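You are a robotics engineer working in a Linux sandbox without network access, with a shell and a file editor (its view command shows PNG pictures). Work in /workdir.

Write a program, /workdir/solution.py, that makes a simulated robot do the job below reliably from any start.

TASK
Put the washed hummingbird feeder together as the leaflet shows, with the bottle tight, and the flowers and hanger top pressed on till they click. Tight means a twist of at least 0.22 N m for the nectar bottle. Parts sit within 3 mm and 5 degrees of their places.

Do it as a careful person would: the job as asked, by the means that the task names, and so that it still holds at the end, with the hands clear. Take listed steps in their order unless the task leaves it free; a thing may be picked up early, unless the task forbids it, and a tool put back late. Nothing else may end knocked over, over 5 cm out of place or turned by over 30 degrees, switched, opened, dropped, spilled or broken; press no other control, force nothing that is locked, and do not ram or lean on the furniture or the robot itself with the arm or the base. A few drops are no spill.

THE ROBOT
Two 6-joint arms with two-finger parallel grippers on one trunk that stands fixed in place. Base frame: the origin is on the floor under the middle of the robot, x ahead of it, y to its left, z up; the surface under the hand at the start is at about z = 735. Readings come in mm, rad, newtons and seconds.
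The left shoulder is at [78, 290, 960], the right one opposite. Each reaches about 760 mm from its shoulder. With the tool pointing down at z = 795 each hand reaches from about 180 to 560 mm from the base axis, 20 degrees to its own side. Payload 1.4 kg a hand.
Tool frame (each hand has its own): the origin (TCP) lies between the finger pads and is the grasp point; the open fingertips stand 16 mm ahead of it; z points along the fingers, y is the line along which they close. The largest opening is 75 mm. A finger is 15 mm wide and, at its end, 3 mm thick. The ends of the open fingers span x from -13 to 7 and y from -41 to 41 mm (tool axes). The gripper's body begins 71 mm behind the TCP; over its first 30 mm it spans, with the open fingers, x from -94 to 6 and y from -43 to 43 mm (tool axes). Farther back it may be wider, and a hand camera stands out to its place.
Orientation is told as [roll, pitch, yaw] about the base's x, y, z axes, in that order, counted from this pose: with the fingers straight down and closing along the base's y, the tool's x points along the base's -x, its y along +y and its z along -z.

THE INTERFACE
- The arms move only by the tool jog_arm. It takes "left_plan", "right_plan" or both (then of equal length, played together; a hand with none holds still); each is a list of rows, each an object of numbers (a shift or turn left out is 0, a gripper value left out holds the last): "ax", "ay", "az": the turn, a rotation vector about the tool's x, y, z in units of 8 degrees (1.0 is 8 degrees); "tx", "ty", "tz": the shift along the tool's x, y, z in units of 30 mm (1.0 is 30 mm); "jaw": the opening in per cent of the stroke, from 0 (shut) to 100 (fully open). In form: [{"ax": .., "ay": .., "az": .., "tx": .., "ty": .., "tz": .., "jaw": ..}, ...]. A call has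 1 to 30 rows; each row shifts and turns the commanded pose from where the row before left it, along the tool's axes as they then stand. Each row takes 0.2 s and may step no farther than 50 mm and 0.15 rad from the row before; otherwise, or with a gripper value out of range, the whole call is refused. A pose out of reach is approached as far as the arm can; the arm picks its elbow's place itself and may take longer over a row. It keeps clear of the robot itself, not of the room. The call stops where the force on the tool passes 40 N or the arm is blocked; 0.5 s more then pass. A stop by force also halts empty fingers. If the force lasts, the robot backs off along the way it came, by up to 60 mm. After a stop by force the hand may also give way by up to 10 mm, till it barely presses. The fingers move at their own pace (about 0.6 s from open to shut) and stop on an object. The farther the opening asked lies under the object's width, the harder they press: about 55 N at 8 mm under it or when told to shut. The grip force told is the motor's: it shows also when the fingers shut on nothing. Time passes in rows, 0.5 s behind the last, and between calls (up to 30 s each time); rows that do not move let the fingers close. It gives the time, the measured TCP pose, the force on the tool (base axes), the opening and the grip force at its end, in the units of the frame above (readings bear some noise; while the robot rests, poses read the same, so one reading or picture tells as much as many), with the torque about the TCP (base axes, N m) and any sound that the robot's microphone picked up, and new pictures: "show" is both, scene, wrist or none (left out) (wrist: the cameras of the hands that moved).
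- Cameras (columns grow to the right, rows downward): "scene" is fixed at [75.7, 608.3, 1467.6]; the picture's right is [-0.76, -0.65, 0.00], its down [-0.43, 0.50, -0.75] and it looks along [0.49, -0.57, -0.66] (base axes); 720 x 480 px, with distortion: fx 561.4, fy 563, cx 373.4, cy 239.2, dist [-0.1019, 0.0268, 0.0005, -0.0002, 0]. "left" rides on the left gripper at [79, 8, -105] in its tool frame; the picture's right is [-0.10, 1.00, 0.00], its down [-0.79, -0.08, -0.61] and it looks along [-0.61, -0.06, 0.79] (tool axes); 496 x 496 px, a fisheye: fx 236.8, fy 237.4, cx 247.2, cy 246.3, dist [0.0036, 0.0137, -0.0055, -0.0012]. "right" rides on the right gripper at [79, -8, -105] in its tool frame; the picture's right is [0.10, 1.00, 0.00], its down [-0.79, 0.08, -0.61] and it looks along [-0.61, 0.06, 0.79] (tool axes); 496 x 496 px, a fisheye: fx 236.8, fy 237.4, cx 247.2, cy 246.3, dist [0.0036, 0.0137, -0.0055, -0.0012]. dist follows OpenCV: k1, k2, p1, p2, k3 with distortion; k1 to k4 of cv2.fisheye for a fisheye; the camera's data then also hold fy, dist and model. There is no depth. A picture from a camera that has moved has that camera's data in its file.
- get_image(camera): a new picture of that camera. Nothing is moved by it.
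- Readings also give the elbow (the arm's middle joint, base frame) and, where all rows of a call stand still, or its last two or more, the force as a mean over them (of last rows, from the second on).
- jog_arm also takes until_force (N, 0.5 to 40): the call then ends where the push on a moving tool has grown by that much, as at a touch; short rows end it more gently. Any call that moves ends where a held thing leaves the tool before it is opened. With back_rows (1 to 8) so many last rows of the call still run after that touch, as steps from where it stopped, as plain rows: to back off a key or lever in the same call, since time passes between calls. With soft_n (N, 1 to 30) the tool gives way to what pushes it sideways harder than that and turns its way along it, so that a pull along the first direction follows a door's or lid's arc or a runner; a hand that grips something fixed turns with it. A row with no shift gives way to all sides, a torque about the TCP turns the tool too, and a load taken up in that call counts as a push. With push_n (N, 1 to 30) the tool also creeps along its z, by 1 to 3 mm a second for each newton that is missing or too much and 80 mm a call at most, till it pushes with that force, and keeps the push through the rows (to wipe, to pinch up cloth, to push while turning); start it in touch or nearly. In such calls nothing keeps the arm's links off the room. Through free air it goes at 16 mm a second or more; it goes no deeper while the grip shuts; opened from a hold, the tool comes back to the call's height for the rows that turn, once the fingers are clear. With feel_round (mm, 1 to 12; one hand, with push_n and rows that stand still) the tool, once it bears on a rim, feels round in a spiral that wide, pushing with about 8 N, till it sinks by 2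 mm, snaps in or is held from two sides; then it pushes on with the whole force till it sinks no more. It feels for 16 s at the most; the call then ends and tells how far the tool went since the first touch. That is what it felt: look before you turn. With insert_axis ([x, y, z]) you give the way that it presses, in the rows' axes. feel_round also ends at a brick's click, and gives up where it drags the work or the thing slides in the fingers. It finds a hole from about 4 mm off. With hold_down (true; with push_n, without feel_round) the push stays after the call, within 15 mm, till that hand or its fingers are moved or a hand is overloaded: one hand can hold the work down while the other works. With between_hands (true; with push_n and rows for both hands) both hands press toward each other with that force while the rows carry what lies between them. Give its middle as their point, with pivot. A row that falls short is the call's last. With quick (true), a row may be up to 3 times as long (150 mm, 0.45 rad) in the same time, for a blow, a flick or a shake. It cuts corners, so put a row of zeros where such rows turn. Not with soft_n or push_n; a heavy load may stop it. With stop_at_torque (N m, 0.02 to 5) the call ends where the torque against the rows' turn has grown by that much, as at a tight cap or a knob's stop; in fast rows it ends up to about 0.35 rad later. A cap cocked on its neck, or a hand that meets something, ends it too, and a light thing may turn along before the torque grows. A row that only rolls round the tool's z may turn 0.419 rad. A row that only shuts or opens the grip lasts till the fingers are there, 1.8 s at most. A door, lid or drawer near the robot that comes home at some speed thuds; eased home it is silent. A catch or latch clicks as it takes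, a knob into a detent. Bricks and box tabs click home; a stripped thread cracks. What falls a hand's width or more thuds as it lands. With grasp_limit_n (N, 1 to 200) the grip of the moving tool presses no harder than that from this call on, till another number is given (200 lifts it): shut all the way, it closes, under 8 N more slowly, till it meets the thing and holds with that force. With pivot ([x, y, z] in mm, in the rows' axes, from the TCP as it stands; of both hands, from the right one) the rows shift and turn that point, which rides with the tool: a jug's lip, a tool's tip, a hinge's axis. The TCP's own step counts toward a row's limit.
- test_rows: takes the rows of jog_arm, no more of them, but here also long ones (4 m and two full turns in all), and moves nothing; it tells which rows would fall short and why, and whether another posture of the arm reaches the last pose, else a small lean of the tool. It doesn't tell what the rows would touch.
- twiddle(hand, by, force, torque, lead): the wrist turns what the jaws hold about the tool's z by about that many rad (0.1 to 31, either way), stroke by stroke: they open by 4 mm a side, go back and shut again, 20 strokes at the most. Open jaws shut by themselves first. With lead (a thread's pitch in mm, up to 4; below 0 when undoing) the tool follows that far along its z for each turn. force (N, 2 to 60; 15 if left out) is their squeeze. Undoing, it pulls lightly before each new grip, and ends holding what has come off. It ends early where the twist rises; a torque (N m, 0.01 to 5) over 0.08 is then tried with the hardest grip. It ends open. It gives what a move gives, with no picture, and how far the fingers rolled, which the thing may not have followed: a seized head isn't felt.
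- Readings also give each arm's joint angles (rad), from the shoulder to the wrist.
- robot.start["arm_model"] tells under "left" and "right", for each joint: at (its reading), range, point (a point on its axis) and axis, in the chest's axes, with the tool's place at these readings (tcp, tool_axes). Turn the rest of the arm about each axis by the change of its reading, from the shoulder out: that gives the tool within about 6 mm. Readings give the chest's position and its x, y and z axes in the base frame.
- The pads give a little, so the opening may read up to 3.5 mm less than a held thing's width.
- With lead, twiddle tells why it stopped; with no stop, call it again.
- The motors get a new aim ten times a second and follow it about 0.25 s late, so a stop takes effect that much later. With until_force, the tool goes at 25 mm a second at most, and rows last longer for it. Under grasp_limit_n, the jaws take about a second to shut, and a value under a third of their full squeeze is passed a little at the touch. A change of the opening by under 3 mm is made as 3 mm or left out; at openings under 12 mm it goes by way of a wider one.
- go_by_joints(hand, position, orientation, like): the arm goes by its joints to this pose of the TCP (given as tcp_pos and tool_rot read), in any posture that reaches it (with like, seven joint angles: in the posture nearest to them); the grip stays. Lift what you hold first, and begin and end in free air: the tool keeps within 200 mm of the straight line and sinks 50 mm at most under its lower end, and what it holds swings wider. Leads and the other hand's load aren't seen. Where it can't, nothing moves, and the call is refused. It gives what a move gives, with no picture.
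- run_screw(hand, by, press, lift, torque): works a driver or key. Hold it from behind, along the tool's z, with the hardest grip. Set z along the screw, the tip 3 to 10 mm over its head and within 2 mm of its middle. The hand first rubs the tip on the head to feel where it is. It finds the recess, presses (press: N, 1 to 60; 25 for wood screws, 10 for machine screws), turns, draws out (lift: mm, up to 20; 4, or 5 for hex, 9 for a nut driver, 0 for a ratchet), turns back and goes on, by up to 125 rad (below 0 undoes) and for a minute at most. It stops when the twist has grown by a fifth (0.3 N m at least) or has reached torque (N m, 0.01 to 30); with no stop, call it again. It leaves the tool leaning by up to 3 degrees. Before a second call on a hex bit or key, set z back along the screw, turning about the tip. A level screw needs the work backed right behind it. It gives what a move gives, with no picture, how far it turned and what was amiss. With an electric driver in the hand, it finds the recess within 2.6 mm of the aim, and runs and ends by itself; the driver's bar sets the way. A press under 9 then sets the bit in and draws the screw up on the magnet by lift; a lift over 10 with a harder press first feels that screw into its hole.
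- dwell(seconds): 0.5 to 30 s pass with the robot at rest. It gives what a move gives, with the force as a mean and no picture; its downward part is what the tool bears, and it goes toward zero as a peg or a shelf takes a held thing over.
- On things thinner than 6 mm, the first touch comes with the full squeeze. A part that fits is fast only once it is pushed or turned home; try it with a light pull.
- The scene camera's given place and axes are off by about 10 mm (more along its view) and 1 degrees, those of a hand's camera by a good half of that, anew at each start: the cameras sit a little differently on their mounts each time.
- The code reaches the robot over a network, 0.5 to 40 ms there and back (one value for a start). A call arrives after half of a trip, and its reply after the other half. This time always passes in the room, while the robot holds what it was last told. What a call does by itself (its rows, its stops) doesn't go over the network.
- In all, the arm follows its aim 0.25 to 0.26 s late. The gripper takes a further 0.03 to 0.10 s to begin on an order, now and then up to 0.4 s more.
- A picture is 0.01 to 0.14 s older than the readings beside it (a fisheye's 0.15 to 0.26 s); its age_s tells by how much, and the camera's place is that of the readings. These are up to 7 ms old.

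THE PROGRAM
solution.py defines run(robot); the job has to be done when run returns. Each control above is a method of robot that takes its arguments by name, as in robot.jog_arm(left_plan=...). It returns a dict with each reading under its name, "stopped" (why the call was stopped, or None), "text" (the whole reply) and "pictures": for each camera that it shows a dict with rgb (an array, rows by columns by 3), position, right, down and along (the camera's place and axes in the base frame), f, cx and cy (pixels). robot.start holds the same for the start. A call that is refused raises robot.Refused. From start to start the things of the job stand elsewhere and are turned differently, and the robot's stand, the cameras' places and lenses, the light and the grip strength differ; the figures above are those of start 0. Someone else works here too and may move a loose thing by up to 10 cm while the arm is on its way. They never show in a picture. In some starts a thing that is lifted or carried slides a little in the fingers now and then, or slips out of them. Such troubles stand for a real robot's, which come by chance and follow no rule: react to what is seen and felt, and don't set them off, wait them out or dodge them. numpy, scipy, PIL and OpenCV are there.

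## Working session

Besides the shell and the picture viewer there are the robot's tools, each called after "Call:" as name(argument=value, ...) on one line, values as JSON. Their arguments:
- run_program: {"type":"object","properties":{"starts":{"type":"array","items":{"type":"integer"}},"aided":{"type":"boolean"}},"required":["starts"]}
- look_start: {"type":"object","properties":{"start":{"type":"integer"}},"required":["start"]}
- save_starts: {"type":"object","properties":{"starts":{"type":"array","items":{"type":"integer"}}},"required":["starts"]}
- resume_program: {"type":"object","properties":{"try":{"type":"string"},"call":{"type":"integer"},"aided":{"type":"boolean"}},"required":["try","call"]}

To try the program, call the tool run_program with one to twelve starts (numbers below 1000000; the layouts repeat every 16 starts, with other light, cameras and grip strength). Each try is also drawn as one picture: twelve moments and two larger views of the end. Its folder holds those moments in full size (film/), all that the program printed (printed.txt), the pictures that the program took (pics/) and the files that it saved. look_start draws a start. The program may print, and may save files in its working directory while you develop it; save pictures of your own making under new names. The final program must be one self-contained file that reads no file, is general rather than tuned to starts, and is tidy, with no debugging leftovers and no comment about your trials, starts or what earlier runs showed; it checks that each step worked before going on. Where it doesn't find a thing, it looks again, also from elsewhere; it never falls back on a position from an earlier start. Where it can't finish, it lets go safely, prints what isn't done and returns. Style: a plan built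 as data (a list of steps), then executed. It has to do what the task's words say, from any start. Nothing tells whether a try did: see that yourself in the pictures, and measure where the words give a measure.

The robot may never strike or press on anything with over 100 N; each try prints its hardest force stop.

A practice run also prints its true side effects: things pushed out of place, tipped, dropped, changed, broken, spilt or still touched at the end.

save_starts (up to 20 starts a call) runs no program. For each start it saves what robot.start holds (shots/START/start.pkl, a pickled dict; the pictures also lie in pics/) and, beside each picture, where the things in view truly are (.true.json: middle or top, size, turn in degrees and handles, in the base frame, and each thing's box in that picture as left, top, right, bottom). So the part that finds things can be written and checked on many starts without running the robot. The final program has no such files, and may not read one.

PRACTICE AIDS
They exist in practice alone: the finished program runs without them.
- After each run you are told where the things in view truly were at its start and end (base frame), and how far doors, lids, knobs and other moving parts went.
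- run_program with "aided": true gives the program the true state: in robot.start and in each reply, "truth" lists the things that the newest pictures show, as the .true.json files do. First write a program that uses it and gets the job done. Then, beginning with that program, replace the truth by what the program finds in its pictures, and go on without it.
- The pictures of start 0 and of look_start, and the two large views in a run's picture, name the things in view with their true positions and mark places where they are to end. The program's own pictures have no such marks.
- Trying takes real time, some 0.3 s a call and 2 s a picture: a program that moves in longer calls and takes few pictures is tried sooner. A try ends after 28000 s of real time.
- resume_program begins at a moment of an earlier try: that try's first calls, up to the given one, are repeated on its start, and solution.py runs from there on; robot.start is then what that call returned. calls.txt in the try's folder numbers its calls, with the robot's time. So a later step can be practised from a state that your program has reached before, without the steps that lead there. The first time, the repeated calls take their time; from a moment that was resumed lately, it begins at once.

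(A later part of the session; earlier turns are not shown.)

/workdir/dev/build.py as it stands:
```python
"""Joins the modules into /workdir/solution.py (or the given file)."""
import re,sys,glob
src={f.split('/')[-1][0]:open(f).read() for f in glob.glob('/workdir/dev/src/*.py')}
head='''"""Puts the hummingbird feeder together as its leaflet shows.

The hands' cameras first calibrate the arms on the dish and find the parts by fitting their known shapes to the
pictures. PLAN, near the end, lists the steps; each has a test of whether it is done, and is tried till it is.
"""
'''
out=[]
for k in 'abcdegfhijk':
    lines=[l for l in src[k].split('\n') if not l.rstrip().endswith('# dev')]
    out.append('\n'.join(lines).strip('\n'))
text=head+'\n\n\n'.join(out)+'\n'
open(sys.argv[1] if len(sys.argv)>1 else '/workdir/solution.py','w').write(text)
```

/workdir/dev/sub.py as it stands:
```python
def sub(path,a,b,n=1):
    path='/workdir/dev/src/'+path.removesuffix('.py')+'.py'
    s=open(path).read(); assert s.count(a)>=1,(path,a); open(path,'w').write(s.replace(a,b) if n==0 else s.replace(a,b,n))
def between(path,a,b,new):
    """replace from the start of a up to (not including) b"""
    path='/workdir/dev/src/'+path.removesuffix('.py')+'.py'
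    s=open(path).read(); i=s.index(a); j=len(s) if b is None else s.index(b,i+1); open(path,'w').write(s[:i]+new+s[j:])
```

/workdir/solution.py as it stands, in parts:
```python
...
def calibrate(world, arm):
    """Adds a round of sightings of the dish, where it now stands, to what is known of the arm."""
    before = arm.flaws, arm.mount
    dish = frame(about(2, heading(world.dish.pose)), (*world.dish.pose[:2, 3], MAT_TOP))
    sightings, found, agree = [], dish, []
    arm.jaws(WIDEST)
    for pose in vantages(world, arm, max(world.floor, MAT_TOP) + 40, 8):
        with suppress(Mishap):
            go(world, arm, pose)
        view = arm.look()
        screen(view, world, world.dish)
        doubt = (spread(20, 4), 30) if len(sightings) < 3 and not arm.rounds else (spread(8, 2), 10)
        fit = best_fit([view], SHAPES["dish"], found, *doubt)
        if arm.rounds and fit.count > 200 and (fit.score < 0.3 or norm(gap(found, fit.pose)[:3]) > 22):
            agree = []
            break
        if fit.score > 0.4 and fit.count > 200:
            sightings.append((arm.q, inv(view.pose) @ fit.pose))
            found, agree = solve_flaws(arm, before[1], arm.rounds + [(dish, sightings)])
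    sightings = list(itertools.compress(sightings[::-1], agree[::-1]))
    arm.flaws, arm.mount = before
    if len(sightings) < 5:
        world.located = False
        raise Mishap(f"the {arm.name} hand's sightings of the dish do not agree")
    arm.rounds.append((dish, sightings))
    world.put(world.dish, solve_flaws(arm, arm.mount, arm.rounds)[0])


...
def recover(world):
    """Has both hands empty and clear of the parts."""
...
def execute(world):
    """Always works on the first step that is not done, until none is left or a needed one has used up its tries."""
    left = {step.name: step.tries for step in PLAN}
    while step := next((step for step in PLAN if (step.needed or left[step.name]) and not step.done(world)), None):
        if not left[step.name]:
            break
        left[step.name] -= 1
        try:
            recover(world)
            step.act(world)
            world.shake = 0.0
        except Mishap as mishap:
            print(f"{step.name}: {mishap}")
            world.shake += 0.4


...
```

```bash
cd /workdir; python3 - <<'E'
import sys; sys.path.insert(0,'dev')
from sub import *
sub('k_job','        except Mishap as mishap:\n','        except (Mishap, ValueError) as mishap:  # a ValueError comes where there is nothing left to choose from\n')
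sub('k_job','''        with suppress(Mishap):
            recover(world)''','''        with suppress(Mishap, ValueError):
            recover(world)''')
E
python3 dev/build.py; python3 tmp/unused.py solution.py; cp solution.py tmp/sol_059.py; python3 -c "import solution"
```

```text
unused const _
undefined set()
twice []
longest 140 0
```

Call:
run_program(starts=[108,109,110,111,112,113,114,115,116,117,118,119])

```text
start 108: the program ran to its end; ended at 1848 s after 1078 calls; force stops 0; side effects: none; picture: runs/059_start108/film.png
truly, at the start (base frame, mm): nectar dish middle [597.0, 52.0, 773.0], turned -170.0 degrees; feeder cover middle [640.0, 335.0, 758.0], turned -90.0 degrees; perch middle [491.0, 377.0, 754.0], turned -176.0 degrees; perch middle [528.0, 474.0, 742.0], turned 148.0 degrees; perch middle [536.0, 222.0, 754.0], turned 157.0 degrees; perch middle [421.0, 425.0, 754.0], turned -1.0 degrees; perch middle [486.0, 321.0, 754.0], turned -168.0 degrees; perch middle [386.0, 213.0, 749.0], turned -26.0 degrees; feeding flower middle [565.0, -81.0, 755.0], turned 19.0 degrees; feeding flower middle [433.0, -286.0, 743.0], turned -44.0 degrees; feeding flower middle [546.0, -282.0, 744.0], turned -162.0 degrees; feeding flower middle [465.0, -177.0, 755.0], turned 174.0 degrees; feeding flower middle [464.0, -225.0, 755.0], turned 180.0 degrees; feeding flower middle [370.0, -193.0, 743.0], turned 88.0 degrees; nectar bottle middle [685.0, -91.0, 774.0], turned 28.0 degrees; hanger top middle [692.0, -188.0, 769.0], turned -42.0 degrees
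truly, at the end (base frame, mm): nectar dish middle [475.0, 10.0, 773.0], turned 125.0 degrees; feeder cover middle [475.0, 10.0, 777.0], turned -175.0 degrees; perch middle [528.0, -65.0, 758.0], turned -54.0 degrees; perch middle [383.0, 2.0, 758.0], turned -175.0 degrees; perch middle [513.0, 93.0, 758.0], turned 66.0 degrees; perch middle [567.0, 18.0, 758.0], turned 5.0 degrees; perch middle [436.0, -74.0, 758.0], turned -115.0 degrees; perch middle [422.0, 85.0, 758.0], turned 125.0 degrees; feeding flower middle [428.0, 6.0, 784.0], turned 12.0 degrees; feeding flower middle [495.0, 53.0, 784.0], turned -90.0 degrees; feeding flower middle [522.0, 14.0, 784.0], turned 143.0 degrees; feeding flower middle [455.0, -33.0, 784.0], turned 58.0 degrees; feeding flower middle [502.0, -28.0, 784.0], turned 174.0 degrees; feeding flower middle [448.0, 48.0, 784.0], turned -155.0 degrees; nectar bottle middle [475.0, 10.0, 855.0], turned 114.0 degrees; hanger top middle [475.0, 10.0, 932.0], turned -36.0 degrees

start 109: the program ran to its end; ended at 2270 s after 1342 calls; force stops 0; side effects: none; picture: runs/059_start109/film.png
truly, at the start (base frame, mm): nectar dish middle [646.0, 109.0, 773.0], turned -89.0 degrees; feeder cover middle [639.0, 397.0, 758.0], turned -168.0 degrees; perch middle [518.0, 405.0, 754.0], turned -180.0 degrees; perch middle [518.0, 330.0, 754.0], turned 180.0 degrees; perch middle [575.0, 259.0, 754.0], turned 132.0 degrees; perch middle [455.0, 425.0, 754.0], turned 58.0 degrees; perch middle [358.0, 428.0, 742.0], turned -38.0 degrees; perch middle [395.0, 163.0, 751.0], turned 105.0 degrees; feeding flower middle [510.0, -119.0, 755.0], turned -83.0 degrees; feeding flower middle [780.0, -211.0, 743.0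], turned -36.0 degrees; feeding flower middle [452.0, -74.0, 755.0], turned -79.0 degrees; feeding flower middle [376.0, -163.0, 743.0], turned -97.0 degrees; feeding flower middle [455.0, -318.0, 743.0], turned 129.0 degrees; feeding flower middle [573.0, -300.0, 743.0], turned 52.0 degrees; nectar bottle middle [601.0, -52.0, 774.0], turned -158.0 degrees; hanger top middle [591.0, -223.0, 769.0], turned 75.0 degrees
truly, at the end (base frame, mm): nectar dish middle [480.0, 10.0, 773.0], turned -46.0 degrees; feeder cover middle [480.0, 10.0, 777.0], turned 134.0 degrees; perch middle [505.0, 99.0, 758.0], turned 75.0 degrees; perch middle [569.0, 33.0, 758.0], turned 14.0 degrees; perch middle [455.0, -78.0, 758.0], turned -106.0 degrees; perch middle [545.0, -56.0, 758.0], turned -47.0 degrees; perch middle [416.0, 76.0, 758.0], turned 134.0 degrees; perch middle [391.0, -13.0, 758.0], turned -166.0 degrees; feeding flower middle [468.0, -35.0, 784.0], turned -133.0 degrees; feeding flower middle [526.0, 21.0, 784.0], turned 72.0 degrees; feeding flower middle [448.0, 44.0, 784.0], turned 27.0 degrees; feeding flower middle [435.0, -1.0, 784.0], turned -68.0 degrees; feeding flower middle [493.0, 55.0, 784.0], turned 82.0 degrees; feeding flower middle [513.0, -24.0, 784.0], turned 41.0 degrees; nectar bottle middle [480.0, 10.0, 855.0], turned -178.0 degrees; hanger top middle [480.0, 10.0, 932.0], turned 99.0 degrees

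start 110: the program ran to its end; ended at 2280 s after 1292 calls; force stops 0; side effects: none; picture: runs/059_start110/film.png
truly, at the start (base frame, mm): nectar dish middle [600.0, 90.0, 773.0], turned -90.0 degrees; feeder cover middle [676.0, 413.0, 758.0], turned -179.0 degrees; perch middle [502.0, 433.0, 754.0], turned -3.0 degrees; perch middle [518.0, 330.0, 754.0], turned -180.0 degrees; perch middle [581.0, 230.0, 754.0], turned -166.0 degrees; perch middle [446.0, 405.0, 754.0], turned -180.0 degrees; perch middle [446.0, 330.0, 754.0], turned -180.0 degrees; perch middle [358.0, 275.0, 742.0], turned -134.0 degrees; feeding flower middle [471.0, -46.0, 755.0], turned -16.0 degrees; feeding flower middle [394.0, -115.0, 746.0], turned 69.0 degrees; feeding flower middle [715.0, -189.0, 755.0], turned 79.0 degrees; feeding flower middle [388.0, -266.0, 743.0], turned 179.0 degrees; feeding flower middle [551.0, -163.0, 755.0], turned -176.0 degrees; feeding flower middle [530.0, -259.0, 755.0], turned -134.0 degrees; nectar bottle middle [590.0, -96.0, 774.0], turned 35.0 degrees; hanger top middle [635.0, -229.0, 769.0], turned -35.0 degrees
truly, at the end (base frame, mm): nectar dish middle [470.0, 5.0, 773.0], turned -160.0 degrees; feeder cover middle [470.0, 5.0, 777.0], turned 20.0 degrees; perch middle [383.0, -25.0, 758.0], turned -160.0 degrees; perch middle [541.0, -54.0, 758.0], turned -40.0 degrees; perch middle [487.0, 96.0, 758.0], turned 80.0 degrees; perch middle [557.0, 37.0, 758.0], turned 20.0 degrees; perch middle [454.0, -85.0, 758.0], turned -100.0 degrees; perch middle [400.0, 65.0, 758.0], turned 140.0 degrees; feeding flower middle [426.0, -10.0, 784.0], turned 0.0 degrees; feeding flower middle [515.0, 21.0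, 784.0], turned -175.0 degrees; feeding flower middle [479.0, 52.0, 784.0], turned -140.0 degrees; feeding flower middle [506.0, -25.0, 784.0], turned 161.0 degrees; feeding flower middle [462.0, -41.0, 784.0], turned -160.0 degrees; feeding flower middle [434.0, 36.0, 784.0], turned -54.0 degrees; nectar bottle middle [470.0, 5.0, 855.0], turned -95.0 degrees; hanger top middle [470.0, 5.0, 932.0], turned -11.0 degrees
click the six flowers onto the cover: the fingers missed the flower
click the six flowers onto the cover: the right arm stopped (stopped in row 1 (right hand): the held thing left the tool; the commanded pose is now the measured one)
click the six flowers onto the cover: the flower lies otherwise than it seemed to
click the six flowers onto the cover: the flower does not click

start 111: the program ran to its end; ended at 2506 s after 1452 calls; force stops 0; side effects: none; picture: runs/059_start111/film.png
truly, at the start (base frame, mm): nectar dish middle [600.0, 40.0, 773.0], turned -90.0 degrees; feeder cover middle [640.0, 285.0, 758.0], turned -90.0 degrees; perch middle [495.0, 293.0, 754.0], turned 48.0 degrees; perch middle [369.0, 295.0, 742.0], turned -52.0 degrees; perch middle [521.0, 204.0, 754.0], turned 33.0 degrees; perch middle [446.0, 355.0, 754.0], turned -180.0 degrees; perch middle [509.0, 419.0, 749.0], turned 80.0 degrees; perch middle [446.0, 155.0, 754.0], turned 110.0 degrees; feeding flower middle [518.0, -144.0, 755.0], turned -39.0 degrees; feeding flower middle [400.0, -333.0, 743.0], turned -170.0 degrees; feeding flower middle [457.0, -96.0, 755.0], turned -11.0 degrees; feeding flower middle [358.0, -282.0, 743.0], turned 127.0 degrees; feeding flower middle [567.0, -374.0, 743.0], turned 10.0 degrees;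 feeding flower middle [750.0, -239.0, 743.0], turned 105.0 degrees; nectar bottle middle [609.0, -152.0, 774.0], turned 35.0 degrees; hanger top middle [662.0, -289.0, 769.0], turned 70.0 degrees
truly, at the end (base frame, mm): nectar dish middle [475.0, -26.0, 773.0], turned 126.0 degrees; feeder cover middle [475.0, -26.0, 777.0], turned -174.0 degrees; perch middle [529.0, -100.0, 758.0], turned -53.0 degrees; perch middle [437.0, -110.0, 758.0], turned -114.0 degrees; perch middle [513.0, 58.0, 758.0], turned 65.0 degrees; perch middle [421.0, 48.0, 758.0], turned 126.0 degrees; perch middle [383.0, -36.0, 758.0], turned -174.0 degrees; perch middle [567.0, -16.0, 758.0], turned 6.0 degrees; feeding flower middle [456.0, -69.0, 784.0], turned -115.0 degrees; feeding flower middle [502.0, -64.0, 784.0], turned 131.0 degrees; feeding flower middle [448.0, 12.0, 784.0], turned 89.0 degrees; feeding flower middle [428.0, -30.0, 784.0], turned 104.0 degrees; feeding flower middle [522.0, -21.0, 784.0], turned -35.0 degrees; feeding flower middle [494.0, 17.0, 784.0], turned -169.0 degrees; nectar bottle middle [475.0, -26.0, 855.0], turned -106.0 degrees; hanger top middle [475.0, -26.0, 932.0], turned 55.0 degrees
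put the six perches on their pegs: the perch lies otherwise than it seemed to
click the six flowers onto the cover: the flower lies otherwise than it seemed to
click the six flowers onto the cover: the right arm stopped (stopped in row 12 (right hand): the held thing left the tool; the commanded pose is now the measured one)
click the six flowers onto the cover: the right arm stopped (stopped in row 24 (right hand): the held thing left the tool; the commanded pose is now the measured one)
click the six flowers onto the cover: the flower did not come along
click the six flowers onto the cover: the flower is gone from its place
click the six flowers onto the cover: the flower is gone from its place
click the six flowers onto the cover: the flower is gone from its place
click the six flowers onto the cover: the flower lies otherwise than it seemed to
click the six flowers onto the cover: the flower is hidden
click the six flowers onto the cover: the flower lies otherwise than it seemed to
click the six flowers onto the cover: the flower is gone from its place
click the six flowers onto the cover: the right arm stopped (stopped in row 14 (right hand): the held thing left the tool; the commanded pose is now the measured one)
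click the six flowers onto the cover: the flower lies otherwise than it seemed to

start 112: the program ran to its end; ended at 1906 s after 1119 calls; force stops 0; side effects: none; picture: runs/059_start112/film.png
truly, at the start (base frame, mm): nectar dish middle [613.0, -9.0, 773.0], turned 98.0 degrees; feeder cover middle [640.0, 235.0, 758.0], turned -90.0 degrees; perch middle [518.0, 305.0, 754.0], turned 180.0 degrees; perch middle [366.0, 256.0, 742.0], turned -111.0 degrees; perch middle [577.0, 127.0, 754.0], turned -78.0 degrees; perch middle [431.0, 265.0, 754.0], turned -18.0 degrees; perch middle [498.0, 375.0, 747.0], turned -30.0 degrees; perch middle [353.0, -66.0, 742.0], turned 100.0 degrees; feeding flower middle [515.0, -201.0, 755.0], turned -163.0 degrees; feeding flower middle [477.0, -289.0, 755.0], turned 21.0 degrees; feeding flower middle [498.0, -393.0, 743.0], turned 173.0 degrees; feeding flower middle [601.0, -395.0, 743.0], turned 34.0 degrees; feeding flower middle [391.0, -262.0, 743.0], turned -143.0 degrees; feeding flower middle [517.0, -337.0, 755.0], turned -179.0 degrees; nectar bottle middle [655.0, -200.0, 814.0], turned -90.0 degrees; hanger top middle [602.0, -273.0, 769.0], turned -9.0 degrees
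truly, at the end (base frame, mm): nectar dish middle [477.0, -15.0, 773.0], turned 6.0 degrees; feeder cover middle [476.0, -15.0, 777.0], turned -174.0 degrees; perch middle [568.0, -6.0, 758.0], turned 6.0 degrees; perch middle [439.0, -100.0, 758.0], turned -114.0 degrees; perch middle [422.0, 59.0, 758.0], turned 126.0 degrees; perch middle [531.0, -89.0, 758.0], turned -52.0 degrees; perch middle [385.0, -25.0, 758.0], turned -174.0 degrees; perch middle [513.0, 69.0, 758.0], turned 67.0 degrees; feeding flower middle [429.0, -20.0, 784.0], turned -163.0 degrees; feeding flower middle [448.0, 23.0, 784.0], turned 137.0 degrees; feeding flower middle [495.0, 28.0, 784.0], turned -99.0 degrees; feeding flower middle [523.0, -10.0, 784.0], turned 36.0 degrees; feeding flower middle [457.0, -58.0, 784.0], turned 145.0 degrees; feeding flower middle [504.0, -53.0, 784.0], turned 170.0 degrees; nectar bottle middle [477.0, -15.0, 855.0], turned -91.0 degrees; hanger top middle [477.0, -15.0, 932.0], turned 27.0 degrees

start 113: the program ran to its end; ended at 2042 s after 1188 calls; force stops 0; side effects: none; picture: runs/059_start113/film.png
truly, at the start (base frame, mm): nectar dish middle [618.0, 23.0, 773.0], turned -177.0 degrees; feeder cover middle [648.0, 397.0, 758.0], turned -160.0 degrees; perch middle [518.0, 355.0, 754.0], turned 180.0 degrees; perch middle [353.0, 289.0, 742.0], turned 50.0 degrees; perch middle [599.0, 184.0, 754.0], turned -84.0 degrees; perch middle [445.0, 342.0, 754.0], turned 98.0 degrees; perch middle [486.0, 254.0, 754.0], turned -132.0 degrees; perch middle [373.0, 84.0, 742.0], turned -49.0 degrees; feeding flower middle [558.0, -153.0, 755.0], turned -58.0 degrees; feeding flower middle [447.0, -282.0,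 755.0], turned 13.0 degrees; feeding flower middle [576.0, -208.0, 755.0], turned 80.0 degrees; feeding flower middle [511.0, -377.0, 743.0], turned 40.0 degrees; feeding flower middle [506.0, -193.0, 755.0], turned 175.0 degrees; feeding flower middle [369.0, -189.0, 743.0], turned -149.0 degrees; nectar bottle middle [655.0, -150.0, 814.0], turned -90.0 degrees; hanger top middle [613.0, -275.0, 769.0], turned -72.0 degrees
truly, at the end (base frame, mm): nectar dish middle [502.0, -12.0, 773.0], turned 72.0 degrees; feeder cover middle [502.0, -12.0, 777.0], turned 132.0 degrees; perch middle [411.0, -31.0, 758.0], turned -168.0 degrees; perch middle [564.0, -80.0, 758.0], turned -48.0 degrees; perch middle [530.0, 76.0, 758.0], turned 71.0 degrees; perch middle [592.0, 8.0, 758.0], turned 12.0 degrees; perch middle [473.0, -99.0, 758.0], turned -108.0 degrees; perch middle [440.0, 57.0, 758.0], turned 132.0 degrees; feeding flower middle [456.0, -21.0, 784.0], turned -140.0 degrees; feeding flower middle [517.0, 33.0, 784.0], turned 54.0 degrees; feeding flower middle [533.0, -47.0, 784.0], turned 95.0 degrees; feeding flower middle [548.0, -2.0, 784.0], turned -30.0 degrees; feeding flower middle [471.0, 23.0, 784.0], turned -99.0 degrees; feeding flower middle [487.0, -56.0, 784.0], turned 126.0 degrees; nectar bottle middle [502.0, -12.0, 855.0], turned -86.0 degrees; hanger top middle [502.0, -12.0, 932.0], turned -66.0 degrees
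set the dish ready: the feeder is not where it should be

start 114: the program ran to its end; ended at 1885 s after 1104 calls; force stops 0; side effects: none; picture: runs/059_start114/film.png
truly, at the start (base frame, mm): nectar dish middle [637.0, 108.0, 773.0], turned 89.0 degrees; feeder cover middle [640.0, 285.0, 758.0], turned -90.0 degrees; perch middle [509.0, 328.0, 754.0], turned 166.0 degrees; perch middle [592.0, 416.0, 747.0], turned 11.0 degrees; perch middle [481.0, 162.0, 754.0], turned 80.0 degrees; perch middle [431.0, 381.0, 754.0], turned 89.0 degrees; perch middle [389.0, 315.0, 747.0], turned -90.0 degrees; perch middle [377.0, 227.0, 742.0], turned -160.0 degrees; feeding flower middle [500.0, -82.0, 755.0], turned -121.0 degrees; feeding flower middle [394.0, -201.0, 744.0], turned -140.0 degrees; feeding flower middle [536.0, -302.0, 755.0], turned 20.0 degrees; feeding flower middle [433.0, -352.0, 743.0], turned -143.0 degrees; feeding flower middle [548.0, -221.0, 755.0], turned -18.0 degrees; feeding flower middle [418.0, -303.0, 755.0], turned -1.0 degrees; nectar bottle middle [631.0, -115.0, 774.0], turned 108.0 degrees; hanger top middle [634.0, -330.0, 766.0], turned -168.0 degrees
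truly, at the end (base frame, mm): nectar dish middle [467.0, -10.0, 773.0], turned -50.0 degrees; feeder cover middle [467.0, -9.0, 777.0], turned -171.0 degrees; perch middle [435.0, -96.0, 758.0], turned -110.0 degrees; perch middle [408.0, 61.0, 758.0], turned 130.0 degrees; perch middle [499.0, 77.0, 758.0], turned 70.0 degrees; perch middle [376.0, -25.0, 758.0], turned -172.0 degrees; perch middle [526.0, -80.0, 758.0], turned -52.0 degrees; perch middle [558.0, 5.0, 758.0], turned 8.0 degrees; feeding flower middle [437.0, 27.0, 784.0], turned -52.0 degrees; feeding flower middle [421.0, -17.0, 784.0], turned -106.0 degrees; feeding flower middle [484.0, 35.0, 784.0], turned 49.0 degrees; feeding flower middle [513.0, -2.0, 784.0], turned -107.0 degrees; feeding flower middle [451.0, -53.0, 784.0], turned 3.0 degrees; feeding flower middle [497.0, -46.0, 784.0], turned -1.0 degrees; nectar bottle middle [467.0, -10.0, 855.0], turned 44.0 degrees; hanger top middle [467.0, -10.0, 932.0], turned -83.0 degrees
truly, parts that move: mill crank turns from 0 (shut) to 360 (open) degrees: 0 at the start, 0 to 0 on the way, 0 at the end

start 115: the program ran to its end; ended at 2190 s after 1303 calls; force stops 0; side effects: none; picture: runs/059_start115/film.png
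truly, at the start (base frame, mm): nectar dish middle [600.0, -60.0, 773.0], turned -90.0 degrees; feeder cover middle [640.0, 185.0, 758.0], turned -90.0 degrees; perch middle [514.0, 255.0, 754.0], turned -141.0 degrees; perch middle [573.0, 328.0, 742.0], turned 71.0 degrees; perch middle [529.0, 63.0, 754.0], turned 179.0 degrees; perch middle [432.0, 242.0, 754.0], turned -107.0 degrees; perch middle [451.0, 139.0, 754.0], turned -107.0 degrees; perch middle [444.0, 69.0, 754.0], turned -120.0 degrees; feeding flower middle [505.0, -210.0, 755.0], turned -53.0 degrees; feeding flower middle [500.0, -326.0, 755.0], turned 136.0 degrees; feeding flower middle [388.0, -330.0, 743.0], turned -174.0 degrees; feeding flower middle [551.0, -327.0, 755.0], turned -9.0 degrees; feeding flower middle [505.0, -471.0, 743.0], turned 78.0 degrees; feeding flower middle [575.0, -417.0, 755.0], turned -85.0 degrees; nectar bottle middle [585.0, -198.0, 774.0], turned -97.0 degrees; hanger top middle [672.0, -443.0, 763.0], turned 167.0 degrees
truly, at the end (base frame, mm): nectar dish middle [470.0, -18.0, 773.0], turned -45.0 degrees; feeder cover middle [470.0, -18.0, 777.0], turned -104.0 degrees; perch middle [558.0, 7.0, 758.0], turned 15.0 degrees; perch middle [535.0, -83.0, 758.0], turned -44.0 degrees; perch middle [404.0, 46.0, 758.0], turned 136.0 degrees; perch middle [493.0, 71.0, 758.0], turned 76.0 degrees; perch middle [446.0, -107.0, 758.0], turned -105.0 degrees; perch middle [381.0, -43.0, 758.0], turned -166.0 degrees; feeding flower middle [424.0, -31.0, 784.0], turned -72.0 degrees; feeding flower middle [436.0, 15.0, 784.0], turned -116.0 degrees; feeding flower middle [503.0, -51.0, 784.0], turned -175.0 degrees; feeding flower middle [458.0, -64.0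, 784.0], turned -14.0 degrees; feeding flower middle [515.0, -6.0, 784.0], turned -21.0 degrees; feeding flower middle [481.0, 27.0, 784.0], turned -25.0 degrees; nectar bottle middle [470.0, -18.0, 855.0], turned -174.0 degrees; hanger top middle [470.0, -18.0, 932.0], turned -148.0 degrees
put the six perches on their pegs: the perch does not sit right
click the six flowers onto the cover: the flower lies otherwise than it seemed to

start 116: the program ran to its end; ended at 2245 s after 1358 calls; force stops 0; side effects: none; picture: runs/059_start116/film.png
truly, at the start (base frame, mm): nectar dish middle [634.0, 47.0, 773.0], turned 4.0 degrees; feeder cover middle [640.0, 413.0, 758.0], turned -167.0 degrees; perch middle [519.0, 411.0, 754.0], turned 76.0 degrees; perch middle [452.0, 331.0, 754.0], turned 80.0 degrees; perch middle [546.0, 219.0, 754.0], turned 157.0 degrees; perch middle [459.0, 420.0, 754.0], turned 162.0 degrees; perch middle [386.0, 327.0, 742.0], turned 118.0 degrees; perch middle [397.0, -34.0, 749.0], turned 87.0 degrees; feeding flower middle [481.0, -33.0, 755.0], turned 2.0 degrees; feeding flower middle [365.0, -245.0, 743.0], turned -152.0 degrees; feeding flower middle [573.0, -298.0, 743.0], turned -95.0 degrees; feeding flower middle [752.0, -182.0, 743.0], turned 145.0 degrees; feeding flower middle [423.0, -295.0, 743.0], turned 68.0 degrees; feeding flower middle [520.0, -291.0, 743.0], turned 153.0 degrees; nectar bottle middle [700.0, -109.0, 774.0], turned -83.0 degrees; grey drying board middle [570.0, 90.0, 741.0], turned -90.0 degrees
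truly, at the end (base frame, mm): nectar dish middle [479.0, -20.0, 773.0], turned 2.0 degrees; feeder cover middle [479.0, -20.0, 777.0], turned 122.0 degrees; perch middle [528.0, -98.0, 758.0], turned -57.0 degrees; perch middle [522.0, 62.0, 758.0], turned 62.0 degrees; perch middle [436.0, -101.0, 758.0], turned -118.0 degrees; perch middle [429.0, 58.0, 758.0], turned 123.0 degrees; perch middle [571.0, -16.0, 758.0], turned 3.0 degrees; perch middle [387.0, -24.0, 758.0], turned -178.0 degrees; feeding flower middle [432.0, -22.0, 784.0], turned -28.0 degrees; feeding flower middle [454.0, 20.0, 784.0], turned -76.0 degrees; feeding flower middle [501.0, 22.0, 784.0], turned -72.0 degrees; feeding flower middle [526.0, -18.0, 784.0], turned -101.0 degrees; feeding flower middle [504.0, -60.0, 784.0], turned -19.0 degrees; feeding flower middle [457.0, -61.0, 784.0], turned 158.0 degrees; nectar bottle middle [479.0, -20.0, 855.0], turned 152.0 degrees; hanger top middle [479.0, -20.0, 932.0], turned 2.0 degrees
click the six flowers onto the cover: the flower is gone from its place
click the six flowers onto the cover: the flower lies otherwise than it seemed to

start 117: the program ran to its end; ended at 1941 s after 1135 calls; force stops 0; side effects: none; picture: runs/059_start117/film.png
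truly, at the start (base frame, mm): nectar dish middle [600.0, 40.0, 773.0], turned -90.0 degrees; feeder cover middle [640.0, 285.0, 758.0], turned -90.0 degrees; perch middle [518.0, 355.0, 754.0], turned 180.0 degrees; perch middle [368.0, 299.0, 742.0], turned 10.0 degrees; perch middle [518.0, 205.0, 754.0], turned -180.0 degrees; perch middle [454.0, 379.0, 754.0], turned -59.0 degrees; perch middle [433.0, 259.0, 754.0], turned -174.0 degrees; perch middle [374.0, 3.0, 742.0], turned 46.0 degrees; feeding flower middle [538.0, -100.0, 755.0], turned -100.0 degrees; feeding flower middle [484.0, -209.0, 755.0], turned -56.0 degrees; feeding flower middle [548.0, -254.0, 755.0], turned 139.0 degrees; feeding flower middle [409.0, -170.0, 755.0], turned -56.0 degrees; feeding flower middle [373.0, -239.0, 743.0], turned -148.0 degrees; feeding flower middle [612.0, -348.0, 743.0], turned -150.0 degrees; nectar bottle middle [701.0, -148.0, 774.0], turned -139.0 degrees; hanger top middle [678.0, -337.0, 764.0], turned -65.0 degrees
truly, at the end (base frame, mm): nectar dish middle [470.0, 12.0, 773.0], turned 16.0 degrees; feeder cover middle [470.0, 12.0, 777.0], turned -164.0 degrees; perch middle [404.0, 76.0, 758.0], turned 136.0 degrees; perch middle [492.0, 101.0, 758.0], turned 76.0 degrees; perch middle [448.0, -77.0, 758.0], turned -104.0 degrees; perch middle [381.0, -13.0, 758.0], turned -164.0 degrees; perch middle [537.0, -52.0, 758.0], turned -43.0 degrees; perch middle [559.0, 38.0, 758.0], turned 16.0 degrees; feeding flower middle [459.0, -34.0, 784.0], turned -93.0 degrees; feeding flower middle [436.0, 45.0, 784.0], turned 72.0 degrees; feeding flower middle [481.0, 58.0, 784.0], turned -179.0 degrees; feeding flower middle [425.0, -1.0, 784.0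], turned -139.0 degrees; feeding flower middle [504.0, -20.0, 784.0], turned -141.0 degrees; feeding flower middle [515.0, 25.0, 784.0], turned -141.0 degrees; nectar bottle middle [470.0, 12.0, 855.0], turned -135.0 degrees; hanger top middle [470.0, 12.0, 932.0], turned 92.0 degrees
set the bottle on the post: the bottle lies otherwise than it seemed to
click the hanger top onto the bottle: the hanger lies otherwise than it seemed to

start 118: the program ran to its end; ended at 2004 s after 1187 calls; force stops 0; side effects: none; picture: runs/059_start118/film.png
truly, at the start (base frame, mm): nectar dish middle [608.0, 10.0, 773.0], turned 3.0 degrees; feeder cover middle [640.0, 285.0, 758.0], turned -90.0 degrees; perch middle [514.0, 350.0, 754.0], turned -99.0 degrees; perch middle [649.0, 395.0, 754.0], turned 113.0 degrees; perch middle [512.0, 206.0, 754.0], turned -7.0 degrees; perch middle [446.0, 355.0, 754.0], turned -180.0 degrees; perch middle [375.0, 318.0, 742.0], turned 61.0 degrees; perch middle [362.0, 37.0, 742.0], turned 151.0 degrees; feeding flower middle [538.0, -130.0, 755.0], turned -99.0 degrees; feeding flower middle [373.0, -187.0, 743.0], turned -49.0 degrees; feeding flower middle [502.0, -290.0, 755.0], turned -91.0 degrees; feeding flower middle [479.0, -194.0, 755.0], turned -154.0 degrees; feeding flower middle [349.0, -261.0, 743.0], turned -69.0 degrees; feeding flower middle [416.0, -353.0, 743.0], turned 93.0 degrees; nectar bottle middle [680.0, -142.0, 774.0], turned 144.0 degrees; hanger top middle [687.0, -265.0, 769.0], turned 26.0 degrees
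truly, at the end (base frame, mm): nectar dish middle [487.0, -10.0, 773.0], turned -175.0 degrees; feeder cover middle [487.0, -10.0, 777.0], turned -175.0 degrees; perch middle [448.0, -94.0, 758.0], turned -115.0 degrees; perch middle [395.0, -19.0, 758.0], turned -175.0 degrees; perch middle [525.0, 73.0, 758.0], turned 65.0 degrees; perch middle [434.0, 65.0, 758.0], turned 126.0 degrees; perch middle [540.0, -86.0, 758.0], turned -55.0 degrees; perch middle [579.0, -2.0, 758.0], turned 5.0 degrees; feeding flower middle [440.0, -14.0, 784.0], turned -94.0 degrees; feeding flower middle [534.0, -6.0, 784.0], turned -37.0 degrees; feeding flower middle [460.0, 28.0, 784.0], turned 149.0 degrees; feeding flower middle [467.0, -53.0, 784.0], turned 96.0 degrees; feeding flower middle [507.0, 32.0, 784.0], turned -23.0 degrees; feeding flower middle [514.0, -49.0, 784.0], turned 107.0 degrees; nectar bottle middle [487.0, -10.0, 855.0], turned 9.0 degrees; hanger top middle [487.0, -10.0, 932.0], turned 30.0 degrees
put the six perches on their pegs: the perch lies otherwise than it seemed to

start 119: the program ran to its end; ended at 2302 s after 1320 calls; force stops 0; side effects: none; picture: runs/059_start119/film.png
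truly, at the start (base frame, mm): nectar dish middle [600.0, -10.0, 773.0], turned -90.0 degrees; feeder cover middle [681.0, 318.0, 757.0], turned 12.0 degrees; perch middle [448.0, 255.0, 754.0], turned 88.0 degrees; perch middle [357.0, 326.0, 742.0], turned 165.0 degrees; perch middle [518.0, 155.0, 754.0], turned 180.0 degrees; perch middle [449.0, 315.0, 754.0], turned -93.0 degrees; perch middle [547.0, 368.0, 749.0], turned 135.0 degrees; perch middle [388.0, 130.0, 749.0], turned -178.0 degrees; feeding flower middle [461.0, -107.0, 755.0], turned 5.0 degrees; feeding flower middle [388.0, -349.0, 743.0], turned -102.0 degrees; feeding flower middle [350.0, -264.0, 743.0], turned -101.0 degrees; feeding flower middle [779.0, -284.0, 743.0], turned -138.0 degrees; feeding flower middle [544.0, -380.0, 746.0], turned 94.0 degrees; feeding flower middle [696.0, -396.0, 743.0], turned 127.0 degrees; nectar bottle middle [596.0, -190.0, 774.0], turned 90.0 degrees; hanger top middle [612.0, -308.0, 769.0], turned -162.0 degrees
truly, at the end (base frame, mm): nectar dish middle [474.0, 16.0, 773.0], turned -41.0 degrees; feeder cover middle [474.0, 15.0, 777.0], turned -162.0 degrees; perch middle [492.0, 106.0, 758.0], turned 78.0 degrees; perch middle [543.0, -45.0, 758.0], turned -41.0 degrees; perch middle [456.0, -75.0, 758.0], turned -101.0 degrees; perch middle [561.0, 45.0, 758.0], turned 19.0 degrees; perch middle [405.0, 76.0, 758.0], turned 138.0 degrees; perch middle [386.0, -14.0, 758.0], turned -161.0 degrees; feeding flower middle [439.0, 46.0, 784.0], turned 25.0 degrees; feeding flower middle [429.0, 0.0, 784.0], turned -119.0 degrees; feeding flower middle [465.0, -31.0, 784.0], turned -165.0 degrees; feeding flower middle [509.0, -16.0, 784.0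], turned -66.0 degrees; feeding flower middle [483.0, 61.0, 784.0], turned -88.0 degrees; feeding flower middle [518.0, 30.0, 784.0], turned -150.0 degrees; nectar bottle middle [474.0, 16.0, 855.0], turned -114.0 degrees; hanger top middle [474.0, 16.0, 932.0], turned -155.0 degrees
put the six perches on their pegs: the perch does not sit right
click the six flowers onto the cover: the fingers missed the flower
click the six flowers onto the cover: the flower pushes the feeder along
```

```bash
cd /workdir; cmp solution.py tmp/sol_059.py && echo same; pgrep -af mc.py; grep -n "open(\|pickle\|truth\|# dev\|devlog\|sys\.path" solution.py; grep -n "#" solution.py | grep -iv "# ---" | grep -i "start [0-9]\|run [0-9]\|trial\|earlier\|TODO\|debug"; echo "left the tool:"; grep -c "left the tool" runs/059_*/printed.txt; echo "not done:"; grep -l "Not done" runs/059_*/printed.txt; echo "last three twist readings, logged batch:"; for d in runs/058_*; do echo -n "${d#runs/}: "; grep -a "twist" $d/log.txt | tail -3 | awk '{printf "%s ",$NF}'; echo; done; ls runs/059_start111; grep -a -i -c "thud\|crack" runs/059_*/calls.txt; head -3 runs/059_start111/calls.txt
```

```text
same
left the tool:
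runs/059_start108/printed.txt:0
runs/059_start109/printed.txt:0
runs/059_start110/printed.txt:1
runs/059_start111/printed.txt:3
runs/059_start112/printed.txt:0
runs/059_start113/printed.txt:0
runs/059_start114/printed.txt:0
runs/059_start115/printed.txt:0
runs/059_start116/printed.txt:0
runs/059_start117/printed.txt:0
runs/059_start118/printed.txt:0
runs/059_start119/printed.txt:0
not done:
last three twist readings, logged batch:
058_start100: 0.43 0.43 0.33 
058_start101: 0.57 0.49 0.74 
058_start102: 0.13 0.30 0.65 
058_start103: 0.49 0.57 0.46 
058_start104: 0.39 0.44 0.64 
058_start105: 0.42 0.42 0.38 
058_start106: 0.36 0.41 0.49 
058_start107: 0.19 0.45 0.58 
058_start96: 0.14 0.36 0.60 
058_start97: 0.21 0.48 0.61 
058_start98: 0.31 0.37 0.39 
058_start99: 0.51 0.44 0.56 
calls.txt
film
film.png
pics
printed.txt
solution.py
runs/059_start108/calls.txt:0
runs/059_start109/calls.txt:0
runs/059_start110/calls.txt:0
runs/059_start111/calls.txt:0
runs/059_start112/calls.txt:0
runs/059_start113/calls.txt:0
runs/059_start114/calls.txt:0
runs/059_start115/calls.txt:0
runs/059_start116/calls.txt:0
runs/059_start117/calls.txt:0
runs/059_start118/calls.txt:0
runs/059_start119/calls.txt:0
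1 1.5 s go_by_joints
2 4.5 s jog_arm
3 5.2 s go_by_joints
```

View /workdir/runs/059_start111/film.png

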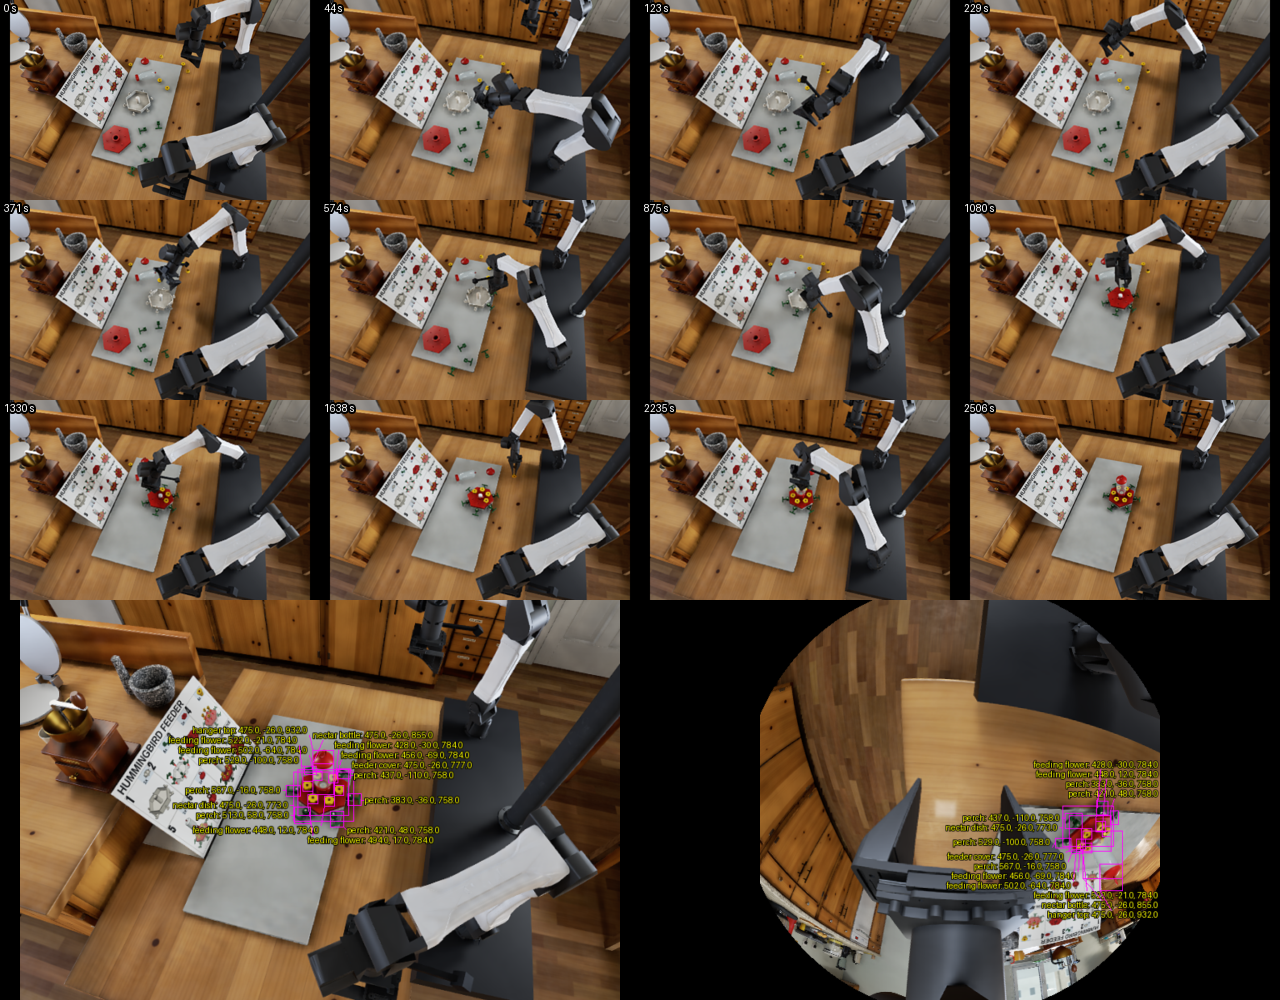

